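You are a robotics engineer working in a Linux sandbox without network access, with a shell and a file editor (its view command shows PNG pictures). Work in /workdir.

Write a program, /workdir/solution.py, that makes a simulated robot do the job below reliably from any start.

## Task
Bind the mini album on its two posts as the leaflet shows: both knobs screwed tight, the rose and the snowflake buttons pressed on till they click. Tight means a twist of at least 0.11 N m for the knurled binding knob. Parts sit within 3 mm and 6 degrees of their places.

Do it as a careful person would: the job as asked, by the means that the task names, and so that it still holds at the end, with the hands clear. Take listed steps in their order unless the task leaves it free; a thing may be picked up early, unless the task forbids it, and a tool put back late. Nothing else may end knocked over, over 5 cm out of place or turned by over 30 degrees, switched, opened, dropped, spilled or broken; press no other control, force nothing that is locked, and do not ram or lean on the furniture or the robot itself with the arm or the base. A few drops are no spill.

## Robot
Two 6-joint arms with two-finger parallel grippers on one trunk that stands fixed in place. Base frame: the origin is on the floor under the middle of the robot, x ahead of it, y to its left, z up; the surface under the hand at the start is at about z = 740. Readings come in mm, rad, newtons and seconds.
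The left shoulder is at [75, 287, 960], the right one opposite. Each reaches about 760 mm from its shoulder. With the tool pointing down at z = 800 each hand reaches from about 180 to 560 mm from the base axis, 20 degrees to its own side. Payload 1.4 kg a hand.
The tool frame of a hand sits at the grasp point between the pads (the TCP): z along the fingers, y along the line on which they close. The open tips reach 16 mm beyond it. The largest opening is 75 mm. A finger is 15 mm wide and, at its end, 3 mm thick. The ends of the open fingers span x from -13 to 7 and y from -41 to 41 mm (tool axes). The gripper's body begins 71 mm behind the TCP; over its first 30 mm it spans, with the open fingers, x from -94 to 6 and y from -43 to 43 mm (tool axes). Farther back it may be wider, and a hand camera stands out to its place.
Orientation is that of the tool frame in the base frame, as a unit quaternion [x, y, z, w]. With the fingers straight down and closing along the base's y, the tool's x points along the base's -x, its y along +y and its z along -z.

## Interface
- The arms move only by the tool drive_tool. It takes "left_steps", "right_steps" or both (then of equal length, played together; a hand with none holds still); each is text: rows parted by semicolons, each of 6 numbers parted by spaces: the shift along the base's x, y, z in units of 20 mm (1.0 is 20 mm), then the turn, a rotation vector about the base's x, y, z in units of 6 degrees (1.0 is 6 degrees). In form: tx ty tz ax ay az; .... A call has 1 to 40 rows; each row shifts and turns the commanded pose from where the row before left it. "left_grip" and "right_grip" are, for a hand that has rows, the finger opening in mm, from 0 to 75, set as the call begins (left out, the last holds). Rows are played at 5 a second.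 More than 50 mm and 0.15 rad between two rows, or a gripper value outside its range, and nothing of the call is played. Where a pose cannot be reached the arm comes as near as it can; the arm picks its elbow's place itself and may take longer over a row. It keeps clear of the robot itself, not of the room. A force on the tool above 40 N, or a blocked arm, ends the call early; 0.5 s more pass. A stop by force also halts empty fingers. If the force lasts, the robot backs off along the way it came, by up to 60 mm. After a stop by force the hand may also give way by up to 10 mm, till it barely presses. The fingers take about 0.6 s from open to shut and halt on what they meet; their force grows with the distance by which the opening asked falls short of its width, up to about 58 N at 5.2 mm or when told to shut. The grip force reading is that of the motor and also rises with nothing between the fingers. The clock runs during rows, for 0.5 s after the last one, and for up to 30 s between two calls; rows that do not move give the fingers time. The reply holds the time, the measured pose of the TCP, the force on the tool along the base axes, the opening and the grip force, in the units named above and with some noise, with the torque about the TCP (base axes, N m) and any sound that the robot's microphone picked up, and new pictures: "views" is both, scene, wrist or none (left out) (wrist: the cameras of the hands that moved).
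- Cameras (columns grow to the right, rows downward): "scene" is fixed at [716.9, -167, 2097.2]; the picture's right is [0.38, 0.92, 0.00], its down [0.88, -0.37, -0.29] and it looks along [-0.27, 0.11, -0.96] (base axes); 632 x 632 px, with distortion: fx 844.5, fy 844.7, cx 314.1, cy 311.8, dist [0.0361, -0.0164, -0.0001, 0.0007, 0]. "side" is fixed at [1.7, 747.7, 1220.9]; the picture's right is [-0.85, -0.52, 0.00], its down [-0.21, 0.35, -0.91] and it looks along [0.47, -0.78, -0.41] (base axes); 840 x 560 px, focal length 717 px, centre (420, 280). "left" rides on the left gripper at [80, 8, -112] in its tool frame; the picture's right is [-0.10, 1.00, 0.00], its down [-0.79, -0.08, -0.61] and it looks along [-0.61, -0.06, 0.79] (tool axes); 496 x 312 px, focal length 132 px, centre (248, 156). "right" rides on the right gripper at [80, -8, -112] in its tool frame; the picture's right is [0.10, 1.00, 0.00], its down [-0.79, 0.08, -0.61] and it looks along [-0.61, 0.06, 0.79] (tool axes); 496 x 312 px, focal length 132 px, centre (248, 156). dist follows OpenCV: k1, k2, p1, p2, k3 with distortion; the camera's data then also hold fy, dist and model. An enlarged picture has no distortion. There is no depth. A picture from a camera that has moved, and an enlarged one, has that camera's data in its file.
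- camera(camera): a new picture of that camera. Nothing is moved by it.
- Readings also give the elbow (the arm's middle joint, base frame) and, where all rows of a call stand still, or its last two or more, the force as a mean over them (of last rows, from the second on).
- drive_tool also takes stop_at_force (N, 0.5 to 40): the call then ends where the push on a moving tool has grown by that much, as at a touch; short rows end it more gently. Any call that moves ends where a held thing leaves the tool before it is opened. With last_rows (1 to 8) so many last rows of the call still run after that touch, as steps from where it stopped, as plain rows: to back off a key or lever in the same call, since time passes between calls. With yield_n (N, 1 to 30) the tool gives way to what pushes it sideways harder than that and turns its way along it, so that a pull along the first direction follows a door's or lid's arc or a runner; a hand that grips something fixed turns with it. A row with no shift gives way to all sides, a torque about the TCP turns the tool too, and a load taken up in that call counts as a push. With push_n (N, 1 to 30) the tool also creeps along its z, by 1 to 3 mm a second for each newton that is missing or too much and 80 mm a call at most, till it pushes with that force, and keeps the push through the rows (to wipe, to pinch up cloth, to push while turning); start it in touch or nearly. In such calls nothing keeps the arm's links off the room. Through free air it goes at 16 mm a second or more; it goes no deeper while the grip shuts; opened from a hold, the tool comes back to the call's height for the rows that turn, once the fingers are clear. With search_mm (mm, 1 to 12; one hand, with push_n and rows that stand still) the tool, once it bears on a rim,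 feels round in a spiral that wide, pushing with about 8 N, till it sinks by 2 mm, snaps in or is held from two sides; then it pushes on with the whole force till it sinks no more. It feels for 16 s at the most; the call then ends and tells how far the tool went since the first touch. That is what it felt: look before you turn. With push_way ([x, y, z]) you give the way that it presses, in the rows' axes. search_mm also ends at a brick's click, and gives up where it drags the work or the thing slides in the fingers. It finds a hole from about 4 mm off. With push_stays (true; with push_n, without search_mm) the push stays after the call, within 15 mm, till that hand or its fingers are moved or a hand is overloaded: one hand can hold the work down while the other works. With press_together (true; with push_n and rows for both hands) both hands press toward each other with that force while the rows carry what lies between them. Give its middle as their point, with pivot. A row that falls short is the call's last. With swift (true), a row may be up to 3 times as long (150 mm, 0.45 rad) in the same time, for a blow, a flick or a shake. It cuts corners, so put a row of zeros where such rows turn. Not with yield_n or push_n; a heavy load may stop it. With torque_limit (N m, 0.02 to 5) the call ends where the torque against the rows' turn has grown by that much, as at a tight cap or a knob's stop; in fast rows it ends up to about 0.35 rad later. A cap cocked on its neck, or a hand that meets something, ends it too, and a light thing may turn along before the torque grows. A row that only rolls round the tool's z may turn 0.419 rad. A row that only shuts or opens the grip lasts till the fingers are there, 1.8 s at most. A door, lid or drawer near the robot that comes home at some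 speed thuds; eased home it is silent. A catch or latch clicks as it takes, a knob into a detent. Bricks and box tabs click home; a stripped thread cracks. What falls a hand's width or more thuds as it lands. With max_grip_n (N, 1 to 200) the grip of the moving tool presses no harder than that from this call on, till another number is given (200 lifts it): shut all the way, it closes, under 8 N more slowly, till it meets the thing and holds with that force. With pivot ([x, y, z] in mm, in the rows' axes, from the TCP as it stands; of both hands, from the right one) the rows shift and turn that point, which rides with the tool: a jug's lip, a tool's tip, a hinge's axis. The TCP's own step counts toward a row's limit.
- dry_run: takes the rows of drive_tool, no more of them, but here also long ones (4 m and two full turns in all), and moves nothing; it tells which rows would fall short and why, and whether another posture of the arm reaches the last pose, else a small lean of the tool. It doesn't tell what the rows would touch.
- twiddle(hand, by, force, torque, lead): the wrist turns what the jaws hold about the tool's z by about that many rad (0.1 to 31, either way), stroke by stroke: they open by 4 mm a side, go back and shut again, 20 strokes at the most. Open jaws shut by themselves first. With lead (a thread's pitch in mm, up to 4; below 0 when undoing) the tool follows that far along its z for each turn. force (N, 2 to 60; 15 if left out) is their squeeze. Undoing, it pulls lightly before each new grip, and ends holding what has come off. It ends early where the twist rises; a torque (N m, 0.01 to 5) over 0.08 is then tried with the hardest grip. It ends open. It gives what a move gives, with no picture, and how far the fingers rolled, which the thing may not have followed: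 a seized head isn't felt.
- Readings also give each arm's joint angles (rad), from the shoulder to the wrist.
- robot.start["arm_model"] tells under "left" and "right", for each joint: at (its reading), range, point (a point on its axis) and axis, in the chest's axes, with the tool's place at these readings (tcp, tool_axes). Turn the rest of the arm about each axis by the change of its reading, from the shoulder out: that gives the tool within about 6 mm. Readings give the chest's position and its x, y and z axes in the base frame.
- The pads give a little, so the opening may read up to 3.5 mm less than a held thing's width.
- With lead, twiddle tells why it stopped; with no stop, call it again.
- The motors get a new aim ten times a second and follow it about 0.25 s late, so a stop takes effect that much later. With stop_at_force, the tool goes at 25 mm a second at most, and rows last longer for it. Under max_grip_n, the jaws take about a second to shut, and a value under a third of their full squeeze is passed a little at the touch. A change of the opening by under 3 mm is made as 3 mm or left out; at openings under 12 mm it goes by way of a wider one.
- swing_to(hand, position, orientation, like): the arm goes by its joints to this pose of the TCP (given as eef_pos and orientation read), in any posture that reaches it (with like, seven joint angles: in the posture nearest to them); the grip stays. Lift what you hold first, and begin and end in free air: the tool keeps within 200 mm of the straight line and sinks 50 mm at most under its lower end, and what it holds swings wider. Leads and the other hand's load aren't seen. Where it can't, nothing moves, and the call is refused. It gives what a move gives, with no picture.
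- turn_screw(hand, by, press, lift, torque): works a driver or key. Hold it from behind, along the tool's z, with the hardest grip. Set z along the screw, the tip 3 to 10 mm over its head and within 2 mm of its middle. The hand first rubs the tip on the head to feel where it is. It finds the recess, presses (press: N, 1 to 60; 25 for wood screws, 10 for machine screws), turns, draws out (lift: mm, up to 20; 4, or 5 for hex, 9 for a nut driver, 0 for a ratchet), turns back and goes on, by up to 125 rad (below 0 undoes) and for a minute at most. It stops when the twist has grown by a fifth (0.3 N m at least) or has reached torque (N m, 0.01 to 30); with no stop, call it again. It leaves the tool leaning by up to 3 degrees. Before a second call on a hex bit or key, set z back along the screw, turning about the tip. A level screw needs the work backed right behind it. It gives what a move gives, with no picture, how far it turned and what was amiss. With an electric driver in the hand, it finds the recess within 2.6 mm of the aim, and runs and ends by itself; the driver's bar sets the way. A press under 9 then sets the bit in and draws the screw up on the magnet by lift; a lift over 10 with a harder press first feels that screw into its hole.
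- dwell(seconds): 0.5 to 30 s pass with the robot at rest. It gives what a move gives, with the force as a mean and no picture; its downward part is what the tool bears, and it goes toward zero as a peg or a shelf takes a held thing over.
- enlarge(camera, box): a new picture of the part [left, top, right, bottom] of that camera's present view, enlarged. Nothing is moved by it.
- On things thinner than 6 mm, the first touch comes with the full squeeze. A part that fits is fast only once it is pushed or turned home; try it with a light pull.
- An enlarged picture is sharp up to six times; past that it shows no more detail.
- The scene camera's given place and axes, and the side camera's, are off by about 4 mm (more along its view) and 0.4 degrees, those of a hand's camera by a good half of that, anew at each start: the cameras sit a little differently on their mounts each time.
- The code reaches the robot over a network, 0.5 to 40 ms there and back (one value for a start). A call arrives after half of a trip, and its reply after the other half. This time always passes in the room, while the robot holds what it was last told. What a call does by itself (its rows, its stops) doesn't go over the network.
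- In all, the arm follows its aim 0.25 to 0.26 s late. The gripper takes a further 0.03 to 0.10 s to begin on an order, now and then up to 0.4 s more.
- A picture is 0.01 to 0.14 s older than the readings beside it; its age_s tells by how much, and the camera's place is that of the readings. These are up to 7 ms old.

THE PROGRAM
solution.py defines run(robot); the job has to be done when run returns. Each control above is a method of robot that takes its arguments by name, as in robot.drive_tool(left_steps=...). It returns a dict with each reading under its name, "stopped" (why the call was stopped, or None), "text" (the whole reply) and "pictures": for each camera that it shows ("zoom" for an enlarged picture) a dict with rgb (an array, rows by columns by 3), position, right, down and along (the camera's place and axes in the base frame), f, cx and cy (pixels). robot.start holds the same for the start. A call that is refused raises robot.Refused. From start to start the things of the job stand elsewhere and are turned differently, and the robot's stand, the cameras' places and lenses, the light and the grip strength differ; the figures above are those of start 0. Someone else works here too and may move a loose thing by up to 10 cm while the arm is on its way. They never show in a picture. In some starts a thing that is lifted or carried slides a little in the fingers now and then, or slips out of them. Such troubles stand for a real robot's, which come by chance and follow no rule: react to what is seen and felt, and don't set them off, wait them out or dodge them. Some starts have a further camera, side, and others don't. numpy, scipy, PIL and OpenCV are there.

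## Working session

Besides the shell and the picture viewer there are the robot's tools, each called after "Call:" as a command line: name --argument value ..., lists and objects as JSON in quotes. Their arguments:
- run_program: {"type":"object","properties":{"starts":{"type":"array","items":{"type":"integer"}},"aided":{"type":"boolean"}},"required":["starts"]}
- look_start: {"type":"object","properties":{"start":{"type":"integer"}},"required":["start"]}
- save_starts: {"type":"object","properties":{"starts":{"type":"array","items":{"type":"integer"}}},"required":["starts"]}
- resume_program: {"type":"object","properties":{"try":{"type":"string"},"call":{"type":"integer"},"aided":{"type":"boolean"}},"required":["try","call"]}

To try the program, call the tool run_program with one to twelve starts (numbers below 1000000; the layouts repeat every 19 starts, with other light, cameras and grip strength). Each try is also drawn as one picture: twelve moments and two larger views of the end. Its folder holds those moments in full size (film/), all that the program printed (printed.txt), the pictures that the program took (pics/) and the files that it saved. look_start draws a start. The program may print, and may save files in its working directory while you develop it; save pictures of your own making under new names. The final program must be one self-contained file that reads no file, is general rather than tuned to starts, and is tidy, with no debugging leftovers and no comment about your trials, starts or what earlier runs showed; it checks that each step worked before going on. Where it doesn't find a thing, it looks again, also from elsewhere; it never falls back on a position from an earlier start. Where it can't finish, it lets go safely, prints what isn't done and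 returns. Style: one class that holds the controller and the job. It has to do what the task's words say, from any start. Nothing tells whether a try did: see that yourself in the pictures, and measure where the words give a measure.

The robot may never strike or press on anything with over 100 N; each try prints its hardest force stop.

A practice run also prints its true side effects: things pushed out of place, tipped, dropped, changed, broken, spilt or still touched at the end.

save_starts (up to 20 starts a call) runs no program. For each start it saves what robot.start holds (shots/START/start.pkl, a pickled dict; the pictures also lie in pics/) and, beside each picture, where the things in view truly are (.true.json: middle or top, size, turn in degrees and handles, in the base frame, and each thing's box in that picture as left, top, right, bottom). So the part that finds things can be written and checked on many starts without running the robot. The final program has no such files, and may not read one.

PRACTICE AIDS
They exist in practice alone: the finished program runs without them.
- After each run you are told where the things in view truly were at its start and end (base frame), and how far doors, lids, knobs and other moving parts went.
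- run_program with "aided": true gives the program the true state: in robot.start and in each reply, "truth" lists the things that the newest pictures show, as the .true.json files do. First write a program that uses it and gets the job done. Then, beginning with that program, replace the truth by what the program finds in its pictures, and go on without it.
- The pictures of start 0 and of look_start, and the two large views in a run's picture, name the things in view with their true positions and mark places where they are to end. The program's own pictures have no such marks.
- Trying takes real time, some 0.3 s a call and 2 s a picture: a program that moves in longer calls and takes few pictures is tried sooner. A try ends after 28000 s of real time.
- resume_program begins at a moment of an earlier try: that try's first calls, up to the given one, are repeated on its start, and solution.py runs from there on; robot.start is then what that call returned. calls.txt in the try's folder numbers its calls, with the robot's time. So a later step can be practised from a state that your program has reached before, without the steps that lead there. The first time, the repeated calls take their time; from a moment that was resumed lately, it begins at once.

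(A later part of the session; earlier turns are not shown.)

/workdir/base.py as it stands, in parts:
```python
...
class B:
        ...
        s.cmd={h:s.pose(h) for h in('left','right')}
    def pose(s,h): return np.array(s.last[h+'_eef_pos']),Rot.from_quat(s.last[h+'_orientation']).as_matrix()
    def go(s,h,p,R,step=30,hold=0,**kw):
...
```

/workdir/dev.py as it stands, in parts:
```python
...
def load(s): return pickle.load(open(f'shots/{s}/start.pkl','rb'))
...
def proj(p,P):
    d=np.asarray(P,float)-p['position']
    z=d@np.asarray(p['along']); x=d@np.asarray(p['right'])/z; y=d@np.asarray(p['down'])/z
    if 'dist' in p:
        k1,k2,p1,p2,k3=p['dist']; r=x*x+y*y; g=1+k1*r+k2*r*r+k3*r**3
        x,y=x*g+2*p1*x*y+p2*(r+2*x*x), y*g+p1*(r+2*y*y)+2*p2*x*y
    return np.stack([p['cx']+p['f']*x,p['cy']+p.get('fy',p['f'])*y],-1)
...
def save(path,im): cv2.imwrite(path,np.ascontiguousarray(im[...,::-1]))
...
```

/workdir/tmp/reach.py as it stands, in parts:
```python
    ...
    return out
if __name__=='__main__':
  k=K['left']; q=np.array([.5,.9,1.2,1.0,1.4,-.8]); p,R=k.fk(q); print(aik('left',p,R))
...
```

View /workdir/tmp/a.png

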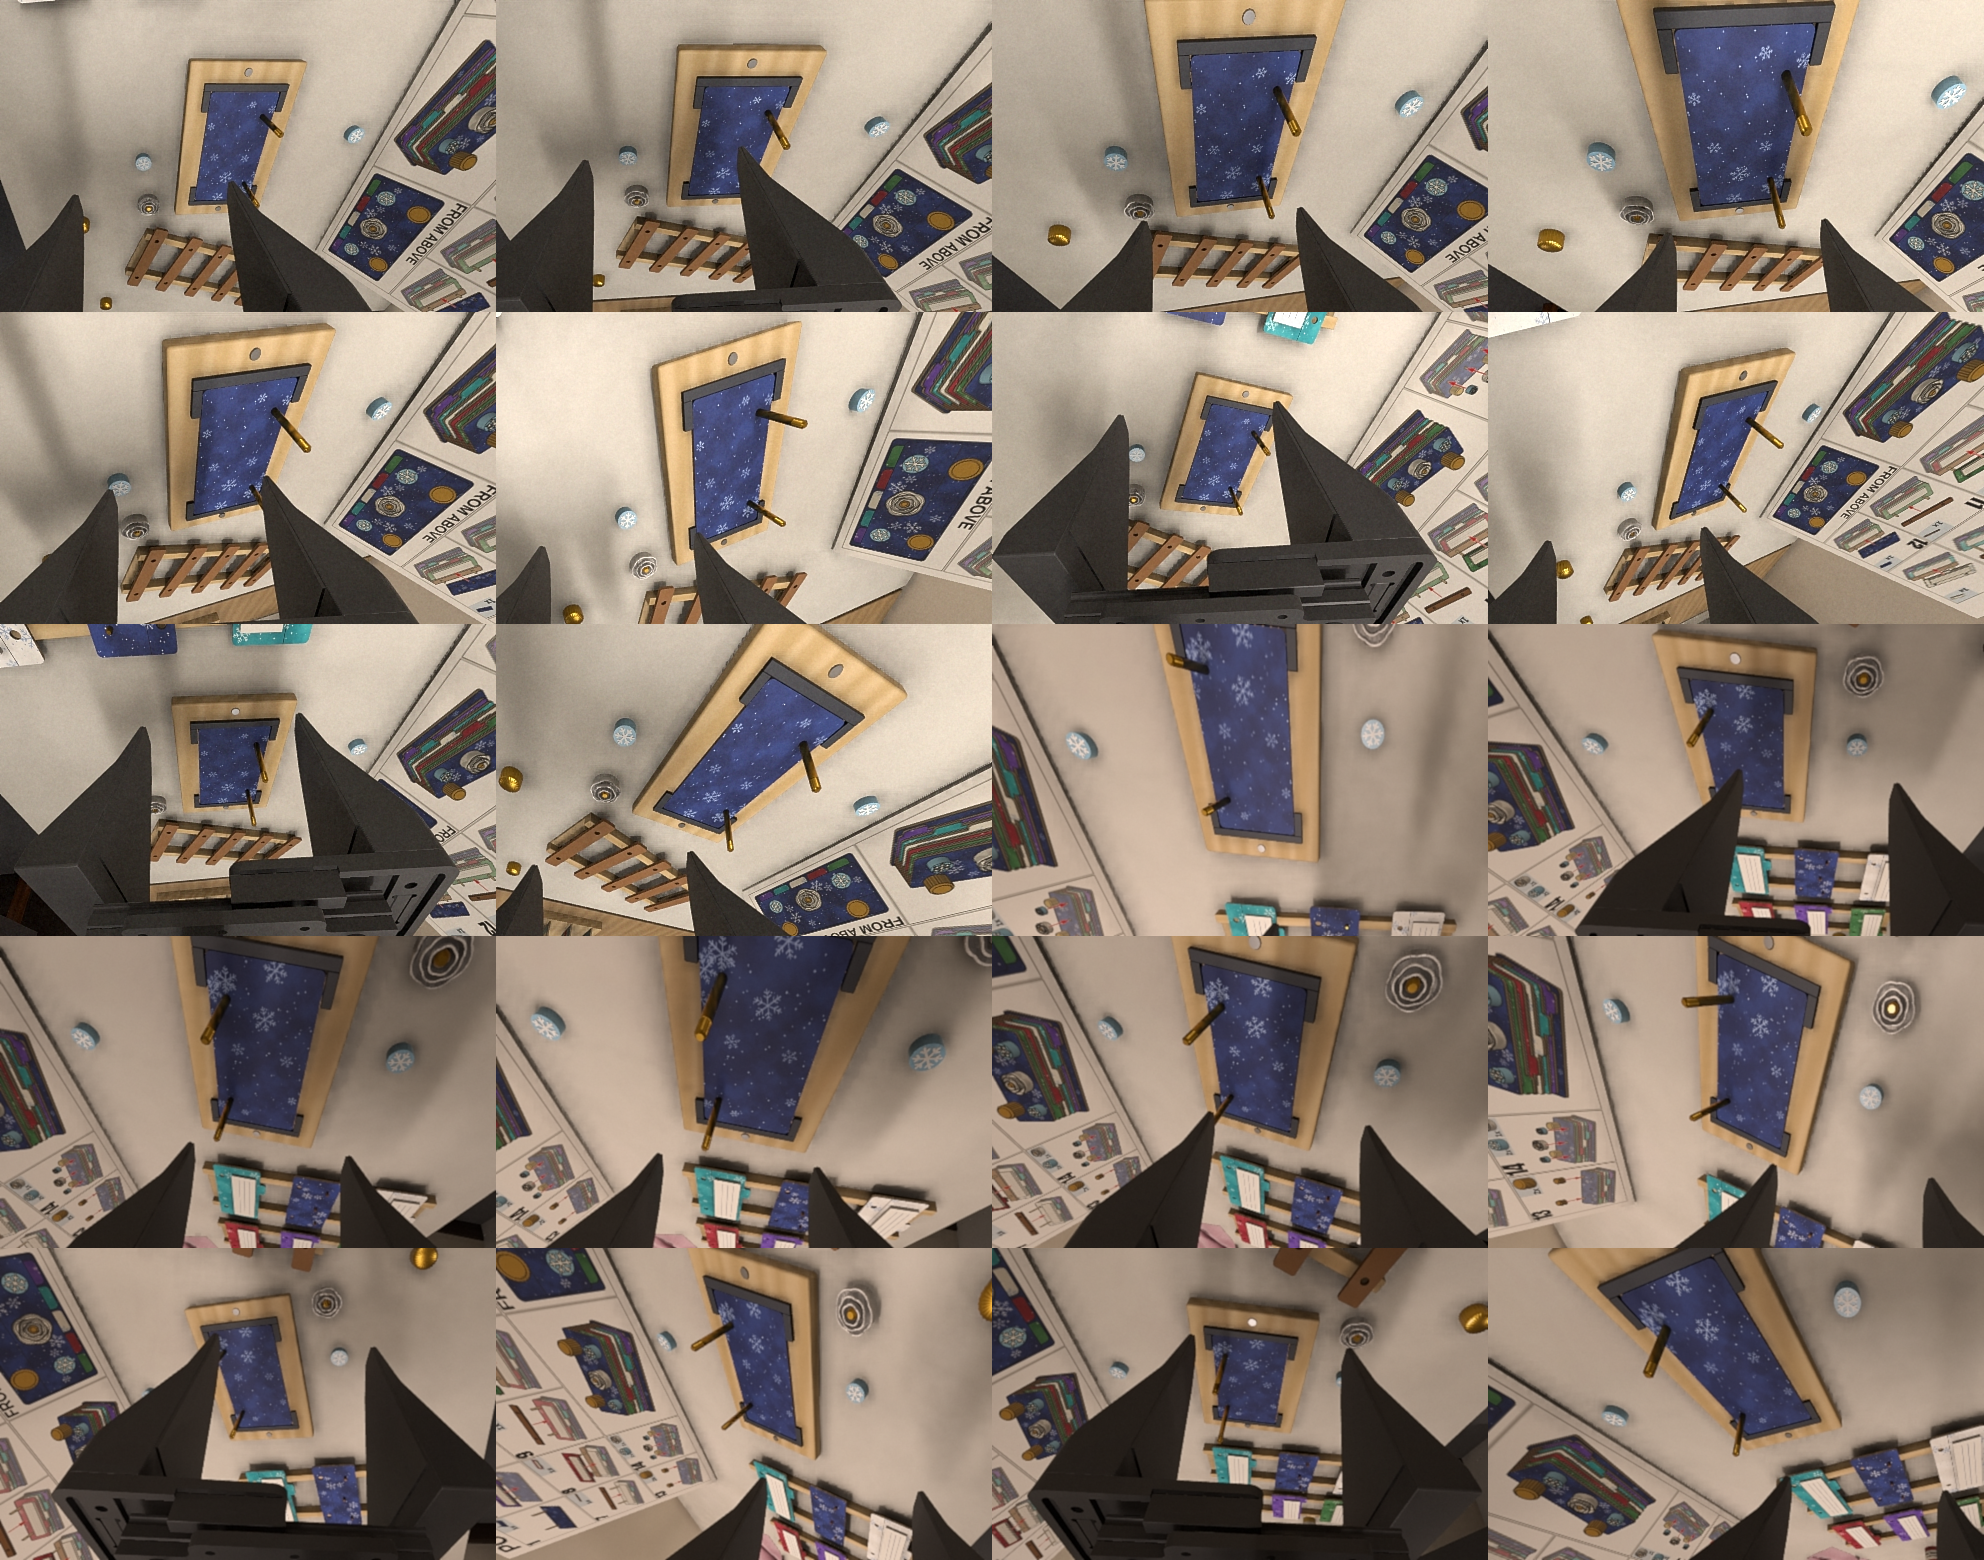

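View /workdir/tmp/b.png

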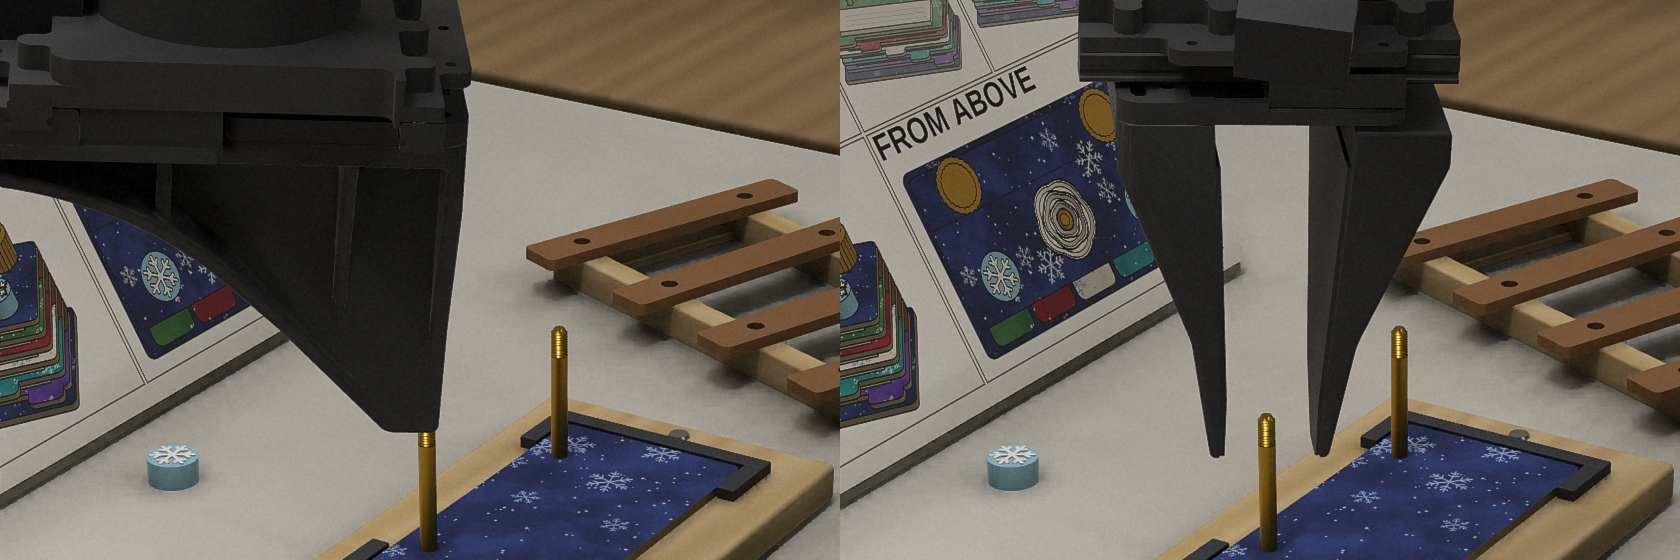

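```bash
cd /workdir
cat > vis.py <<'EOF'
import numpy as np, cv2
from scipy.spatial.transform import Rotation as Rot
def rot(v): return Rot.from_rotvec(v).as_matrix()
def vec(R): return Rot.from_matrix(R).as_rotvec()
def frame(p=(0,0,0),R=None):
    T=np.eye(4); T[:3,3]=p
    if R is not None: T[:3,:3]=R
    return T
def inv(T): return frame(-T[:3,:3].T@T[:3,3],T[:3,:3].T)
def put(T,P): return np.asarray(P,float)@T[:3,:3].T+T[:3,3]
def twist(x): return frame(x[:3],rot(x[3:]))
def untwist(T): return np.r_[T[:3,3],vec(T[:3,:3])]
def campose(p): return frame(p['position'],Rot.from_matrix(np.column_stack([p['right'],p['down'],p['along']])).as_matrix())
def pix(p,C):
    z=np.maximum(C[...,2],1e-3); x,y=C[...,0]/z,C[...,1]/z
    if 'dist' in p:
        k1,k2,p1,p2,k3=p['dist']; r=np.minimum(x*x+y*y,1.5); g=1+k1*r+k2*r*r+k3*r**3
        x,y=x*g+2*p1*x*y+p2*(r+2*x*x), y*g+p1*(r+2*y*y)+2*p2*x*y
    return np.stack([p['cx']-.5+p['f']*x,p['cy']-.5+p.get('fy',p['f'])*y],-1)
def sample(img,uv):
    uv=uv.astype(np.float32); return cv2.remap(img,uv[...,0],uv[...,1],cv2.INTER_LINEAR,borderMode=cv2.BORDER_REPLICATE)
# edge rows: x y z nx ny drop radius wr wg wb weight
def edge(a,b,z,drop=0,w=(0,0,0),weight=1,step=2.5):
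    a,b=np.array(a,float),np.array(b,float); L=np.linalg.norm(b-a); n=max(2,int(L/step)); t=(b-a)/L
    P=a+np.outer((np.arange(n)+.5)/n,b-a)
    return np.array([[*p,z,t[1],-t[0],drop,0,*w,weight] for p in P])
def rect(x0,x1,y0,y1,z,cut=1,**kw):
    return np.vstack([edge((x0+cut,y0),(x1-cut,y0),z,**kw),edge((x1,y0+cut),(x1,y1-cut),z,**kw),edge((x1-cut,y1),(x0+cut,y1),z,**kw),edge((x0,y1-cut),(x0,y0+cut),z,**kw)])
def ring(x,y,z,r,n=16,drop=0,w=(0,0,0),weight=1):
    a=np.arange(n)*2*np.pi/n
    return np.array([[x+abs(r)*np.cos(t),y+abs(r)*np.sin(t),z,np.sign(r)*np.cos(t),np.sign(r)*np.sin(t),drop,0,*w,weight] for t in a])
def rod(x,y,z0,z1,r,w=(0,0,1),weight=1,step=2):
    return np.array([[x,y,z,0,0,0,s*r,*w,weight] for z in np.arange(z0,z1,step) for s in(1,-1)])
def contour(M,eye):
    P=M[:,:3].copy(); N=np.c_[M[:,3:5],np.zeros(len(M))]; T=np.c_[-M[:,4],M[:,3],np.zeros(len(M))]
    v=eye-P
    P[:,2]-=M[:,5]*((v*N).sum(1)>0)
    k=M[:,6]!=0
    if k.any():
        n=np.c_[-v[k,1],v[k,0],np.zeros(k.sum())]; n/=np.linalg.norm(n,axis=1)[:,None]
        P[k]+=n*M[k,6:7]; N[k]=n*np.sign(M[k,6:7]); T[k]=(0,0,1)
    return P,N,T
def outline(p,M,T):
    P,N,G=contour(M,inv(T)[:3,3]); C=put(T,P); uv=pix(p,C)
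    t=pix(p,put(T,P+.1*G))-uv; t/=np.linalg.norm(t,axis=1)[:,None]+1e-12
    n=np.c_[t[:,1],-t[:,0]]; n*=np.sign(((pix(p,put(T,P+.1*N))-uv)*n).sum(1))[:,None]
    return P,uv,n,t
def seek(p,img,M,T,reach,hidden=None):
    P,uv,n,t=outline(p,M,T); H,W=img.shape[:2]
    s=np.arange(-reach-2,reach+2.01,.5)
    prof=sum(sample(img,uv[:,None]+s[None,:,None]*n[:,None]+k*t[:,None]) for k in(-1,0,1))/3
    g=(prof[:,4:]-prof[:,:-4])/2; s=s[2:-2]; lum=(prof[:,4:]+prof[:,:-4]).mean(2)/2
    w=M[:,7:10]; signed=np.abs(w).sum(1)>0
    m=np.where(signed[:,None],np.einsum('nsc,nc->ns',g,w),np.linalg.norm(g,axis=2)/1.7)
    peak=(m[:,1:-1]>=m[:,:-2])&(m[:,1:-1]>m[:,2:])&(m[:,1:-1]>2.0)
    off=s[1:-1]+.25*(m[:,:-2]-m[:,2:])/np.minimum(m[:,:-2]-2*m[:,1:-1]+m[:,2:],-1e-6)
    ok=(uv[:,0]>3)&(uv[:,0]<W-4)&(uv[:,1]>3)&(uv[:,1]<H-4)
    if hidden is not None: ok&=sample(hidden,uv[:,None])[:,0]==0
    return P,uv,n,off,np.where(peak,m[:,1:-1],0),ok
def fit(p,M,T,info=None,T0=None,reaches=(8,5,3,2,2),hidden=None):
    img=cv2.GaussianBlur(p['rgb'].astype(np.float32),(0,0),.6)
    T0=T if T0 is None else T0; info=np.diag([1e-3]*3+[10]*3) if info is None else info
    for reach in reaches:
        P,uv,n,off,m,ok=seek(p,img,M,T,reach,hidden); sc=max(.45,reach/4)
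        J=np.stack([((pix(p,put(T@twist(e*h),P))-uv)*n).sum(1)/h for e,h in zip(np.eye(6),[.01]*3+[1e-4]*3)],1)
        x=np.zeros(6); x0=untwist(inv(T)@T0); rows=np.arange(len(P))
        for it in range(6):
            d=off-(J@x)[:,None]; k=np.argmax(np.sqrt(m)/(1+(d/(2*sc))**2),1)
            r=d[rows,k]; mk=m[rows,k]
            w=ok*M[:,10]*mk/(mk+6)/(1+(r/sc)**2)**2
            A=(J.T*w)@J/(2*sc)**2
            x=x+np.linalg.solve(A+info,(J.T*w)@r/(2*sc)**2+info@(x0-x))
        T=T@twist(x)
    good=ok&(mk>0)&(np.abs(r)<1)
    return dict(T=T,info=A,share=good.sum()/max(ok.sum(),1),n=int(good.sum()),rms=float(np.sqrt((w*r*r).sum()/max(w.sum(),1e-6))),uv=uv,nrm=n,r=r,w=w,ok=ok,good=good,J=J)
def flat(p,T,hx,hy,res):
    X,Y=np.meshgrid(np.arange(-hx,hx+1e-6,res),np.arange(-hy,hy+1e-6,res),indexing='ij')
    uv=pix(p,put(T,np.stack([X,Y,0*X],-1))); H,W=p['rgb'].shape[:2]
    inside=(uv[...,0]>0)&(uv[...,0]<W-1)&(uv[...,1]>0)&(uv[...,1]<H-1)
    return uv,inside
def coarse(p,M,T,z,span,yaws,res=1.0,hidden=None):
    M=M[(M[:,6]==0)]; eye=inv(T)[:3,3]; P,N,G=contour(M,eye)
    P=eye+(P-eye)*((z-eye[2])/(P[:,2]-eye[2]))[:,None]
    R=np.ceil(np.linalg.norm(P[:,:2],axis=1).max()/res+2)*res; span=np.ceil(span/res)*res; half=R+span
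    uv,inside=flat(p,T@frame((0,0,z)),half,half,res)
    if hidden is not None: inside&=sample(hidden,uv)==0
    im=cv2.GaussianBlur(sample(p['rgb'].astype(np.float32),uv),(0,0),.8)
    gx,gy=cv2.Sobel(im,-1,0,1)/8,cv2.Sobel(im,-1,1,0)/8
    a,b,e=(gx*gx-gy*gy).sum(2),2*(gx*gy).sum(2),(gx*gx+gy*gy).sum(2)
    F=cv2.GaussianBlur((np.dstack([a,b])*(inside/(e+60))[...,None]).astype(np.float32),(0,0),.8)
    best=(-9,)
    for yaw in yaws:
        Q=P@rot([0,0,yaw]).T; th=2*(np.arctan2(N[:,1],N[:,0])+yaw); k=np.rint((Q[:,:2]+R)/res).astype(int)
        tpl=np.zeros((int(round(2*R/res))+1,)*2+(2,),np.float32); np.add.at(tpl,(k[:,0],k[:,1]),np.c_[np.cos(th),np.sin(th)]*M[:,10:11])
        S=cv2.matchTemplate(F,tpl,cv2.TM_CCORR)/M[:,10].sum(); i,j=np.unravel_index(S.argmax(),S.shape)
        if S[i,j]>best[0]: best=(S[i,j],T@frame((i*res-span,j*res-span,0),rot([0,0,yaw])))
    return best
def draw(p,f,k=2):
    im=cv2.resize(p['rgb'],None,fx=k,fy=k,interpolation=cv2.INTER_CUBIC)
    for uv,ok,g in zip(f['uv'],f['ok'],f['good']):
        if ok: cv2.circle(im,tuple(np.rint(((uv+.5)*k-.5)*8).astype(int).tolist()),6,(0,255,0) if g else (255,0,0),-1,cv2.LINE_AA,3)
    return im
FINGER=np.array([(x,y,z) for x,z,t in((7,16.5,3),(-7,16.5,3),(8,-10,9),(-33,-10,9),(12,-72,32),(-95,-72,32),(-60,-38,20)) for y in(0,t)],float)
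def shade(p,solids,grow=2):
    m=np.zeros(p['rgb'].shape[:2],np.uint8)
    for C in solids: cv2.fillConvexPoly(m,cv2.convexHull(np.rint(np.clip(pix(p,C),-5e3,5e3)).astype(np.int32)),255)
    return cv2.dilate(m,np.ones((2*grow+1,)*2,np.uint8))
def fingers(Tct,width): return [put(Tct,(FINGER+(0,width/2,0))*(1,s,1)) for s in(1,-1)]
EOF
cat > tmp/jigfit.py <<'EOF'
import sys; sys.path.insert(0,'.')
from dev import *; from vis import *; from kin import Kin
np.set_printoptions(precision=2,suppress=True,linewidth=170)
DIM=dict(bx=49.7,by=79.5,bz=12,ox=37.2,oy=63.5,oz=3.5,cx=30.5,cz=2.5,ay=40,px=21,pr=2.5,iy=57.5)
def jig(d):
    L=(.33,.33,.33); Y=(-.7,0,.7); B=(.7,0,-.7); E=[]
    E.append(rect(-d['bx'],d['bx'],-d['by'],d['by'],-.5,cut=4,drop=d['bz']-1,w=Y,weight=.4))
    o=dict(z=d['oz'],drop=d['oz'],w=L)
    for s in(1,-1):
        pts=[(d['cx']+1,d['ay']),(d['ox'],d['ay']),(d['ox'],d['oy']),(-d['ox'],d['oy']),(-d['ox'],d['ay']),(-d['cx']-1,d['ay'])]
        for a,b in zip(pts,pts[1:]):
            a,b=np.array(a)*s,np.array(b)*s; t=(b-a)/np.linalg.norm(b-a); E.append(edge(a+.7*t,b-.7*t,step=2,**o))
        E.append(edge((s*d['cx'],-38*s),(s*d['cx'],38*s),d['cz'],w=B))
        E.append(rod(d['px'],36*s,8,42,d['pr']))
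    return np.vstack(E)
def toolT(r,h): return frame(r[h+'_eef_pos'],Rot.from_quat(r[h+'_orientation']).as_matrix())
if __name__=='__main__':
    L=[l for l in pickle.load(open('runs/004_start0/log.pkl','rb')) if l['pic'] and l['tag']!='finger']
    W=frame((490,-50,752)); M=jig(DIM); ims=[]
    for l in L:
        p=l['pic'];h=l['h']; Tc=campose(p); hid=shade(p,fingers(inv(Tc)@toolT(l['r'],h),75))
        s,T=coarse(p,M,inv(Tc)@W,2,35,np.radians(np.arange(-8,8.1,2)),hidden=hid)
        f=fit(p,M,T,hidden=hid,reaches=(10,8,5,3,2,2)); l['fit']=f; l['hid']=hid
        true=W@inv(f['T'])@inv(Tc)@toolT(l['r'],h); rd=toolT(l['r'],h)
        print(h[0],l['tag'],'%.2f %.2f %d %.2f'%(s,f['share'],f['n'],f['rms']),true[:3,3]-rd[:3,3],np.degrees(vec(true[:3,:3]@rd[:3,:3].T)))
        im=draw(p,f); im[cv2.resize(cv2.morphologyEx(hid,cv2.MORPH_GRADIENT,np.ones((2,2))),None,fx=2,fy=2)>128]=(255,255,0); ims.append(im)
    pickle.dump(L,open('tmp/L4.pkl','wb'))
    save('tmp/a.png',np.vstack([np.hstack([ims[1],ims[4]]),np.hstack([ims[23],ims[26]])]))
EOF
python3 tmp/jigfit.py
```

```text
l pose 0.53 0.73 259 0.19 [-5.93 -2.79 -2.14] [-1.96 -3.95  7.28]
l pose 0.48 0.93 317 0.19 [-5.9  -0.92 -0.41] [-1.36 -3.36  7.06]
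l pose 0.50 0.82 335 0.19 [-6.84 -0.47  1.63] [-2.04 -2.13  6.93]
l pose 0.47 0.74 285 0.22 [-7.44  0.35  1.65] [-1.79 -1.45  6.77]
l pose 0.52 0.76 280 0.19 [-5.53  0.81  1.63] [-3.41 -2.53  6.96]
l pose 0.50 0.77 309 0.21 [-7.42 -0.86 -0.42] [-4.03 -3.22  7.15]
l pose 0.45 0.76 303 0.19 [-8.24 -2.7  -5.99] [-2.39 -5.79  6.74]
l pose 0.43 0.46 197 0.23 [  6.02 -39.92 -25.44] [-3.57 -7.04  8.98]
l pose 0.48 0.94 407 0.19 [-5.1   2.1   1.16] [-1.19 -3.78  7.15]
l pose 0.56 0.82 350 0.21 [-4.25 -2.13  1.17] [-1.74 -1.47  6.92]
l base 0.49 0.82 333 0.20 [-7.11 -0.6   1.46] [-2.05 -2.01  6.88]
l tri 0.52 0.83 337 0.20 [-4.87  0.87  0.98] [-2.07 -2.11  7.18]
l tri 0.53 0.82 318 0.20 [-5.09  0.74  0.21] [-2.16 -2.23  7.14]
l tri 0.53 0.88 357 0.21 [-6.94 -0.86  0.65] [-2.16 -2.35  6.91]
l tri 0.52 0.83 339 0.19 [-7.01 -1.    1.41] [-2.19 -2.16  6.92]
l tri 0.51 0.80 326 0.19 [-6.65 -0.57  1.93] [-2.2  -2.01  6.92]
l tri 0.50 0.84 341 0.20 [-7.32  0.    1.95] [-2.08 -2.15  6.88]
l tri 0.49 0.81 329 0.20 [-5.64  1.07  2.07] [-2.06 -1.93  7.  ]
l tri 0.50 0.82 335 0.19 [-5.26  1.59  1.91] [-2.05 -1.99  7.11]
l tri 0.52 0.82 334 0.20 [-4.98  0.99  1.32] [-2.01 -1.95  7.13]
l tri 0.53 0.83 336 0.20 [-5.08  1.03  0.46] [-2.05 -2.1   7.16]
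r pose 0.57 0.86 302 0.23 [-0.26 14.83 -3.47] [ 2.02 -2.44 -0.45]
r pose 0.57 0.96 339 0.18 [ 1.37 12.61 -1.07] [ 1.37 -3.08 -0.16]
r pose 0.48 0.84 322 0.18 [ 0.94 13.02  1.68] [ 1.12 -2.79 -0.2 ]
r pose 0.41 0.85 295 0.20 [ 0.14 10.46  2.  ] [ 2.07 -3.11 -0.28]
r pose 0.42 0.90 329 0.19 [ 1.51 11.65  3.22] [ 1.45 -2.59 -0.44]
r pose 0.49 0.67 267 0.21 [ 0.82 13.44  1.12] [ 2.21 -2.01 -0.25]
r pose 0.55 0.84 294 0.19 [ 0.34 14.54 -2.94] [ 1.65 -3.   -0.2 ]
r pose 0.43 0.91 387 0.20 [-1.42 12.7   4.8 ] [ 1.96 -2.93 -0.71]
r pose 0.54 0.93 382 0.18 [ 1.56 10.1   0.83] [ 0.77 -3.33 -0.24]
r pose 0.45 0.73 277 0.23 [ 2.69 11.85  1.27] [ 1.29 -2.61 -0.32]
r base 0.44 0.83 312 0.19 [ 0.86 12.93  1.84] [ 1.19 -2.7  -0.16]
r tri 0.49 0.83 326 0.19 [ 2.22 11.15  1.98] [ 1.22 -2.68 -0.44]
r tri 0.49 0.81 316 0.19 [ 2.33 11.44  1.44] [ 1.32 -2.63 -0.44]
r tri 0.51 0.84 320 0.19 [ 1.12 13.23  1.49] [ 1.22 -2.71 -0.23]
r tri 0.49 0.84 327 0.19 [ 0.87 13.05  1.88] [ 1.13 -2.72 -0.23]
r tri 0.47 0.84 326 0.18 [ 1.19 13.02  2.41] [ 1.13 -2.79 -0.23]
r tri 0.51 0.86 335 0.19 [ 0.96 12.32  2.35] [ 1.04 -2.84 -0.23]
r tri 0.51 0.85 332 0.19 [ 1.84 11.33  2.87] [ 1.1  -2.91 -0.43]
r tri 0.53 0.85 336 0.19 [ 2.41 10.8   2.12] [ 1.12 -2.81 -0.44]
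r tri 0.51 0.84 329 0.19 [ 2.45 11.03  1.82] [ 1.11 -2.77 -0.47]
r tri 0.51 0.84 330 0.18 [ 2.38 11.22  1.54] [ 1.23 -2.72 -0.44]
```

View /workdir/tmp/a.png

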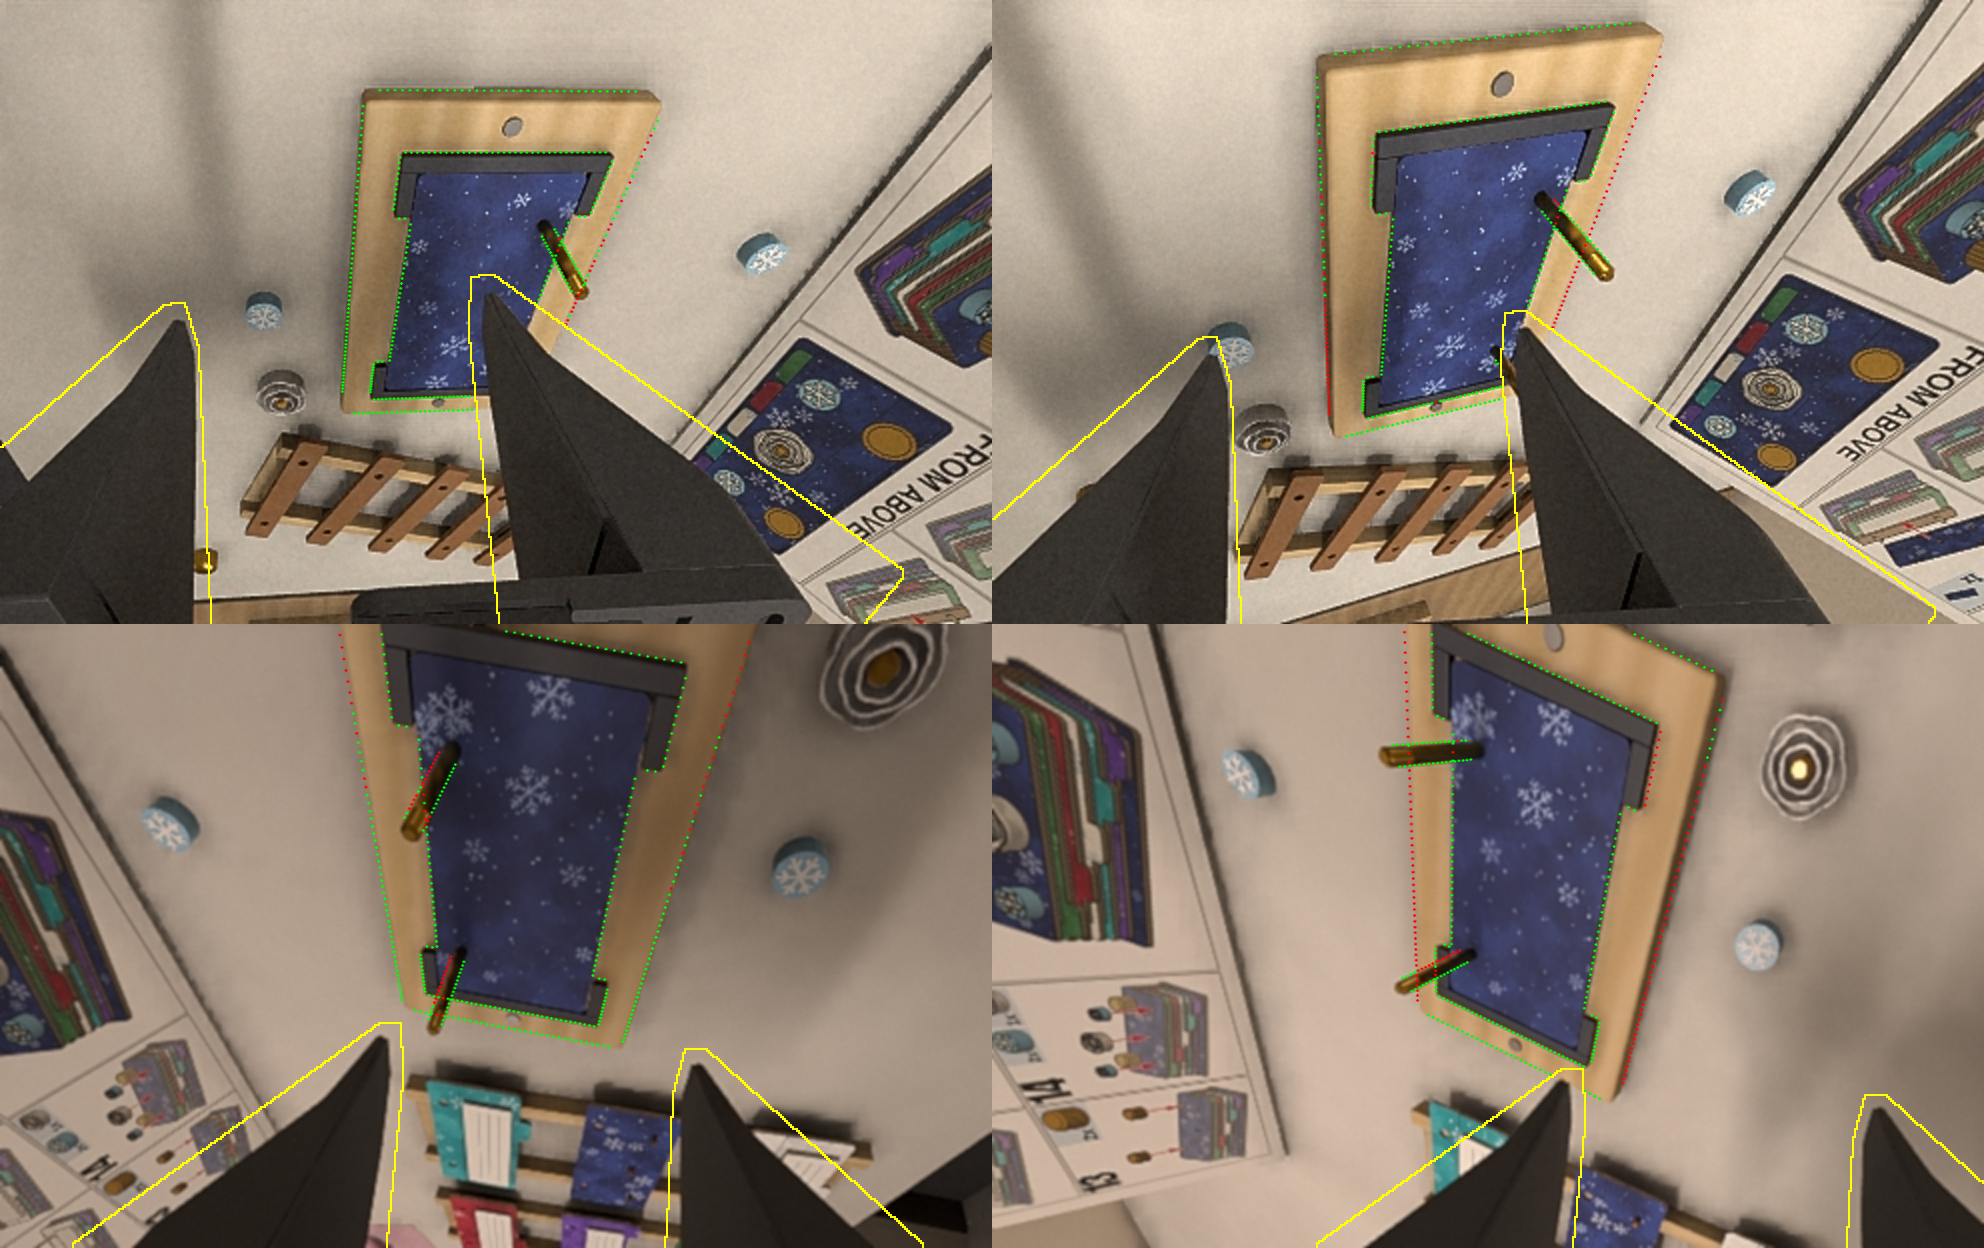

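```bash
cd /workdir; cat > tmp/ba.py <<'EOF'
import sys; sys.path.insert(0,'.'); sys.path.insert(0,'tmp')
from jigfit import *
def ba(L,model,d,keys,its=6,prior=.5):
    d=dict(d)
    for it in range(its):
        M=model(d); A=np.eye(len(keys))/prior**2; b=np.zeros(len(keys))
        for l in L:
            f=fit(l['pic'],M,l['fit']['T'],hidden=l['hid'],reaches=(3,2,2) if it else (5,3,2)); l['fit']=f
            K=[]
            for k in keys:
                M2=model({**d,k:d[k]+1e-3})
                if len(M2)!=len(M): M2=2*M-model({**d,k:d[k]-1e-3})
                K.append(((outline(l['pic'],M2,f['T'])[1]-f['uv'])*f['nrm']).sum(1)/1e-3)
            K=np.array(K).T; J=f['J']; w=f['ok']*M[:,10]*(np.abs(f['r'])<2.5)/(1+(f['r']/(1.0 if it<its-2 else .5))**2)
            Q=K-J@np.linalg.solve((J.T*w)@J+1e-6*np.eye(6),(J.T*w)@K)
            A+=(Q.T*w)@Q; b+=(Q.T*w)@f['r']
        x=np.linalg.solve(A,b)
        for k,v in zip(keys,x): d[k]+=v
        print({k:round(float(d[k]),2) for k in keys},'%.3f %.3f'%(np.mean([l['fit']['share'] for l in L]),np.mean([l['fit']['rms'] for l in L])))
    return d
def jig2(d):
    L=(.33,.33,.33); Y=(-.7,0,.7); B=(.7,0,-.7); E=[]
    E.append(rect(-d['bx'],d['bx'],-d['by'],d['by'],d['tz'],cut=4,drop=d['bz']+d['tz'],w=Y,weight=.4))
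    o=dict(z=d['oz'],drop=d['oz'],w=L)
    for s in(1,-1):
        pts=[(31.5,d['ay']),(d['ox'],d['ay']),(d['ox'],d['oy']),(-d['ox'],d['oy']),(-d['ox'],d['ay']),(-31.5,d['ay'])]
        for a,b in zip(pts,pts[1:]):
            a,b=np.array(a)*s,np.array(b)*s; t=(b-a)/np.linalg.norm(b-a); E.append(edge(a+.7*t,b-.7*t,step=2,**o))
        E.append(edge((s*d['cx'],-38*s),(s*d['cx'],38*s),d['cz'],w=B))
        E.append(rod(d['px'],36*s,8,38,d['pr']))
        E.append(ring(0,s*d['sy'],d['sz'],d['sr'],drop=d['sz'],w=(.7,0,-.7),weight=1))
        E.append(ring(d['px'],36*s,d['tip'],d['tr'],w=(0,0,0),weight=.5,n=8))
    return np.vstack(E)
if __name__=='__main__':
    L=[l for l in pickle.load(open('tmp/L4.pkl','rb')) if l['fit']['share']>.6]
    d=dict(DIM,tz=-.5,sy=72,sz=.5,sr=3.3,tip=46,tr=1.5)
    d=ba([l for l in L if l['tag']!='tri'],jig2,d,['bx','by','bz','tz','ox','oy','oz','cx','cz','ay','px','pr','sy','sz','sr'],its=8)
    M=jig2(d)
    for l in L: l['fit']=fit(l['pic'],M,l['fit']['T'],hidden=l['hid'],reaches=(4,3,2,2))
    pickle.dump(L,open('tmp/L4b.pkl','wb'))
    ims=[]
    for i in (3,4,22,25):
        l=L[i]; im=draw(l['pic'],l['fit'],4); u=np.clip(int(l['fit']['uv'][:,0].mean()*4)-450,0,1984-900); ims.append(im[:1000,u:u+900])
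    save('tmp/a.png',np.hstack(ims[::2]))
EOF
python3 tmp/ba.py
```

```text
{'bx': 49.83, 'by': 79.91, 'bz': 11.27, 'tz': -0.9, 'ox': 37.2, 'oy': 63.68, 'oz': 3.67, 'cx': 30.73, 'cz': 2.7, 'ay': 40.41, 'px': 20.72, 'pr': 2.26, 'sy': 72.34, 'sz': 0.09, 'sr': 3.15} 0.805 0.208
{'bx': 49.81, 'by': 79.86, 'bz': 10.95, 'tz': -1.22, 'ox': 37.19, 'oy': 63.54, 'oz': 3.53, 'cx': 30.73, 'cz': 2.57, 'ay': 40.27, 'px': 20.54, 'pr': 2.21, 'sy': 72.15, 'sz': -0.14, 'sr': 3.14} 0.885 0.187
{'bx': 49.79, 'by': 79.82, 'bz': 10.72, 'tz': -1.52, 'ox': 37.17, 'oy': 63.47, 'oz': 3.31, 'cx': 30.7, 'cz': 2.39, 'ay': 40.11, 'px': 20.45, 'pr': 2.2, 'sy': 72.0, 'sz': -0.41, 'sr': 3.17} 0.887 0.181
{'bx': 49.79, 'by': 79.82, 'bz': 10.6, 'tz': -1.69, 'ox': 37.17, 'oy': 63.47, 'oz': 3.15, 'cx': 30.68, 'cz': 2.27, 'ay': 40.04, 'px': 20.41, 'pr': 2.19, 'sy': 71.94, 'sz': -0.57, 'sr': 3.2} 0.891 0.180
{'bx': 49.8, 'by': 79.84, 'bz': 10.56, 'tz': -1.82, 'ox': 37.16, 'oy': 63.47, 'oz': 3.05, 'cx': 30.67, 'cz': 2.17, 'ay': 40.0, 'px': 20.39, 'pr': 2.19, 'sy': 71.92, 'sz': -0.69, 'sr': 3.22} 0.894 0.181
{'bx': 49.8, 'by': 79.85, 'bz': 10.53, 'tz': -1.88, 'ox': 37.16, 'oy': 63.48, 'oz': 2.99, 'cx': 30.66, 'cz': 2.13, 'ay': 39.98, 'px': 20.38, 'pr': 2.19, 'sy': 71.9, 'sz': -0.75, 'sr': 3.23} 0.895 0.179
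{'bx': 49.77, 'by': 79.92, 'bz': 10.6, 'tz': -1.98, 'ox': 37.17, 'oy': 63.52, 'oz': 2.88, 'cx': 30.66, 'cz': 2.03, 'ay': 39.96, 'px': 20.4, 'pr': 2.2, 'sy': 71.91, 'sz': -0.85, 'sr': 3.25} 0.896 0.180
{'bx': 49.74, 'by': 79.93, 'bz': 10.65, 'tz': -2.01, 'ox': 37.18, 'oy': 63.55, 'oz': 2.83, 'cx': 30.66, 'cz': 1.98, 'ay': 39.96, 'px': 20.42, 'pr': 2.2, 'sy': 71.92, 'sz': -0.9, 'sr': 3.26} 0.894 0.176
```

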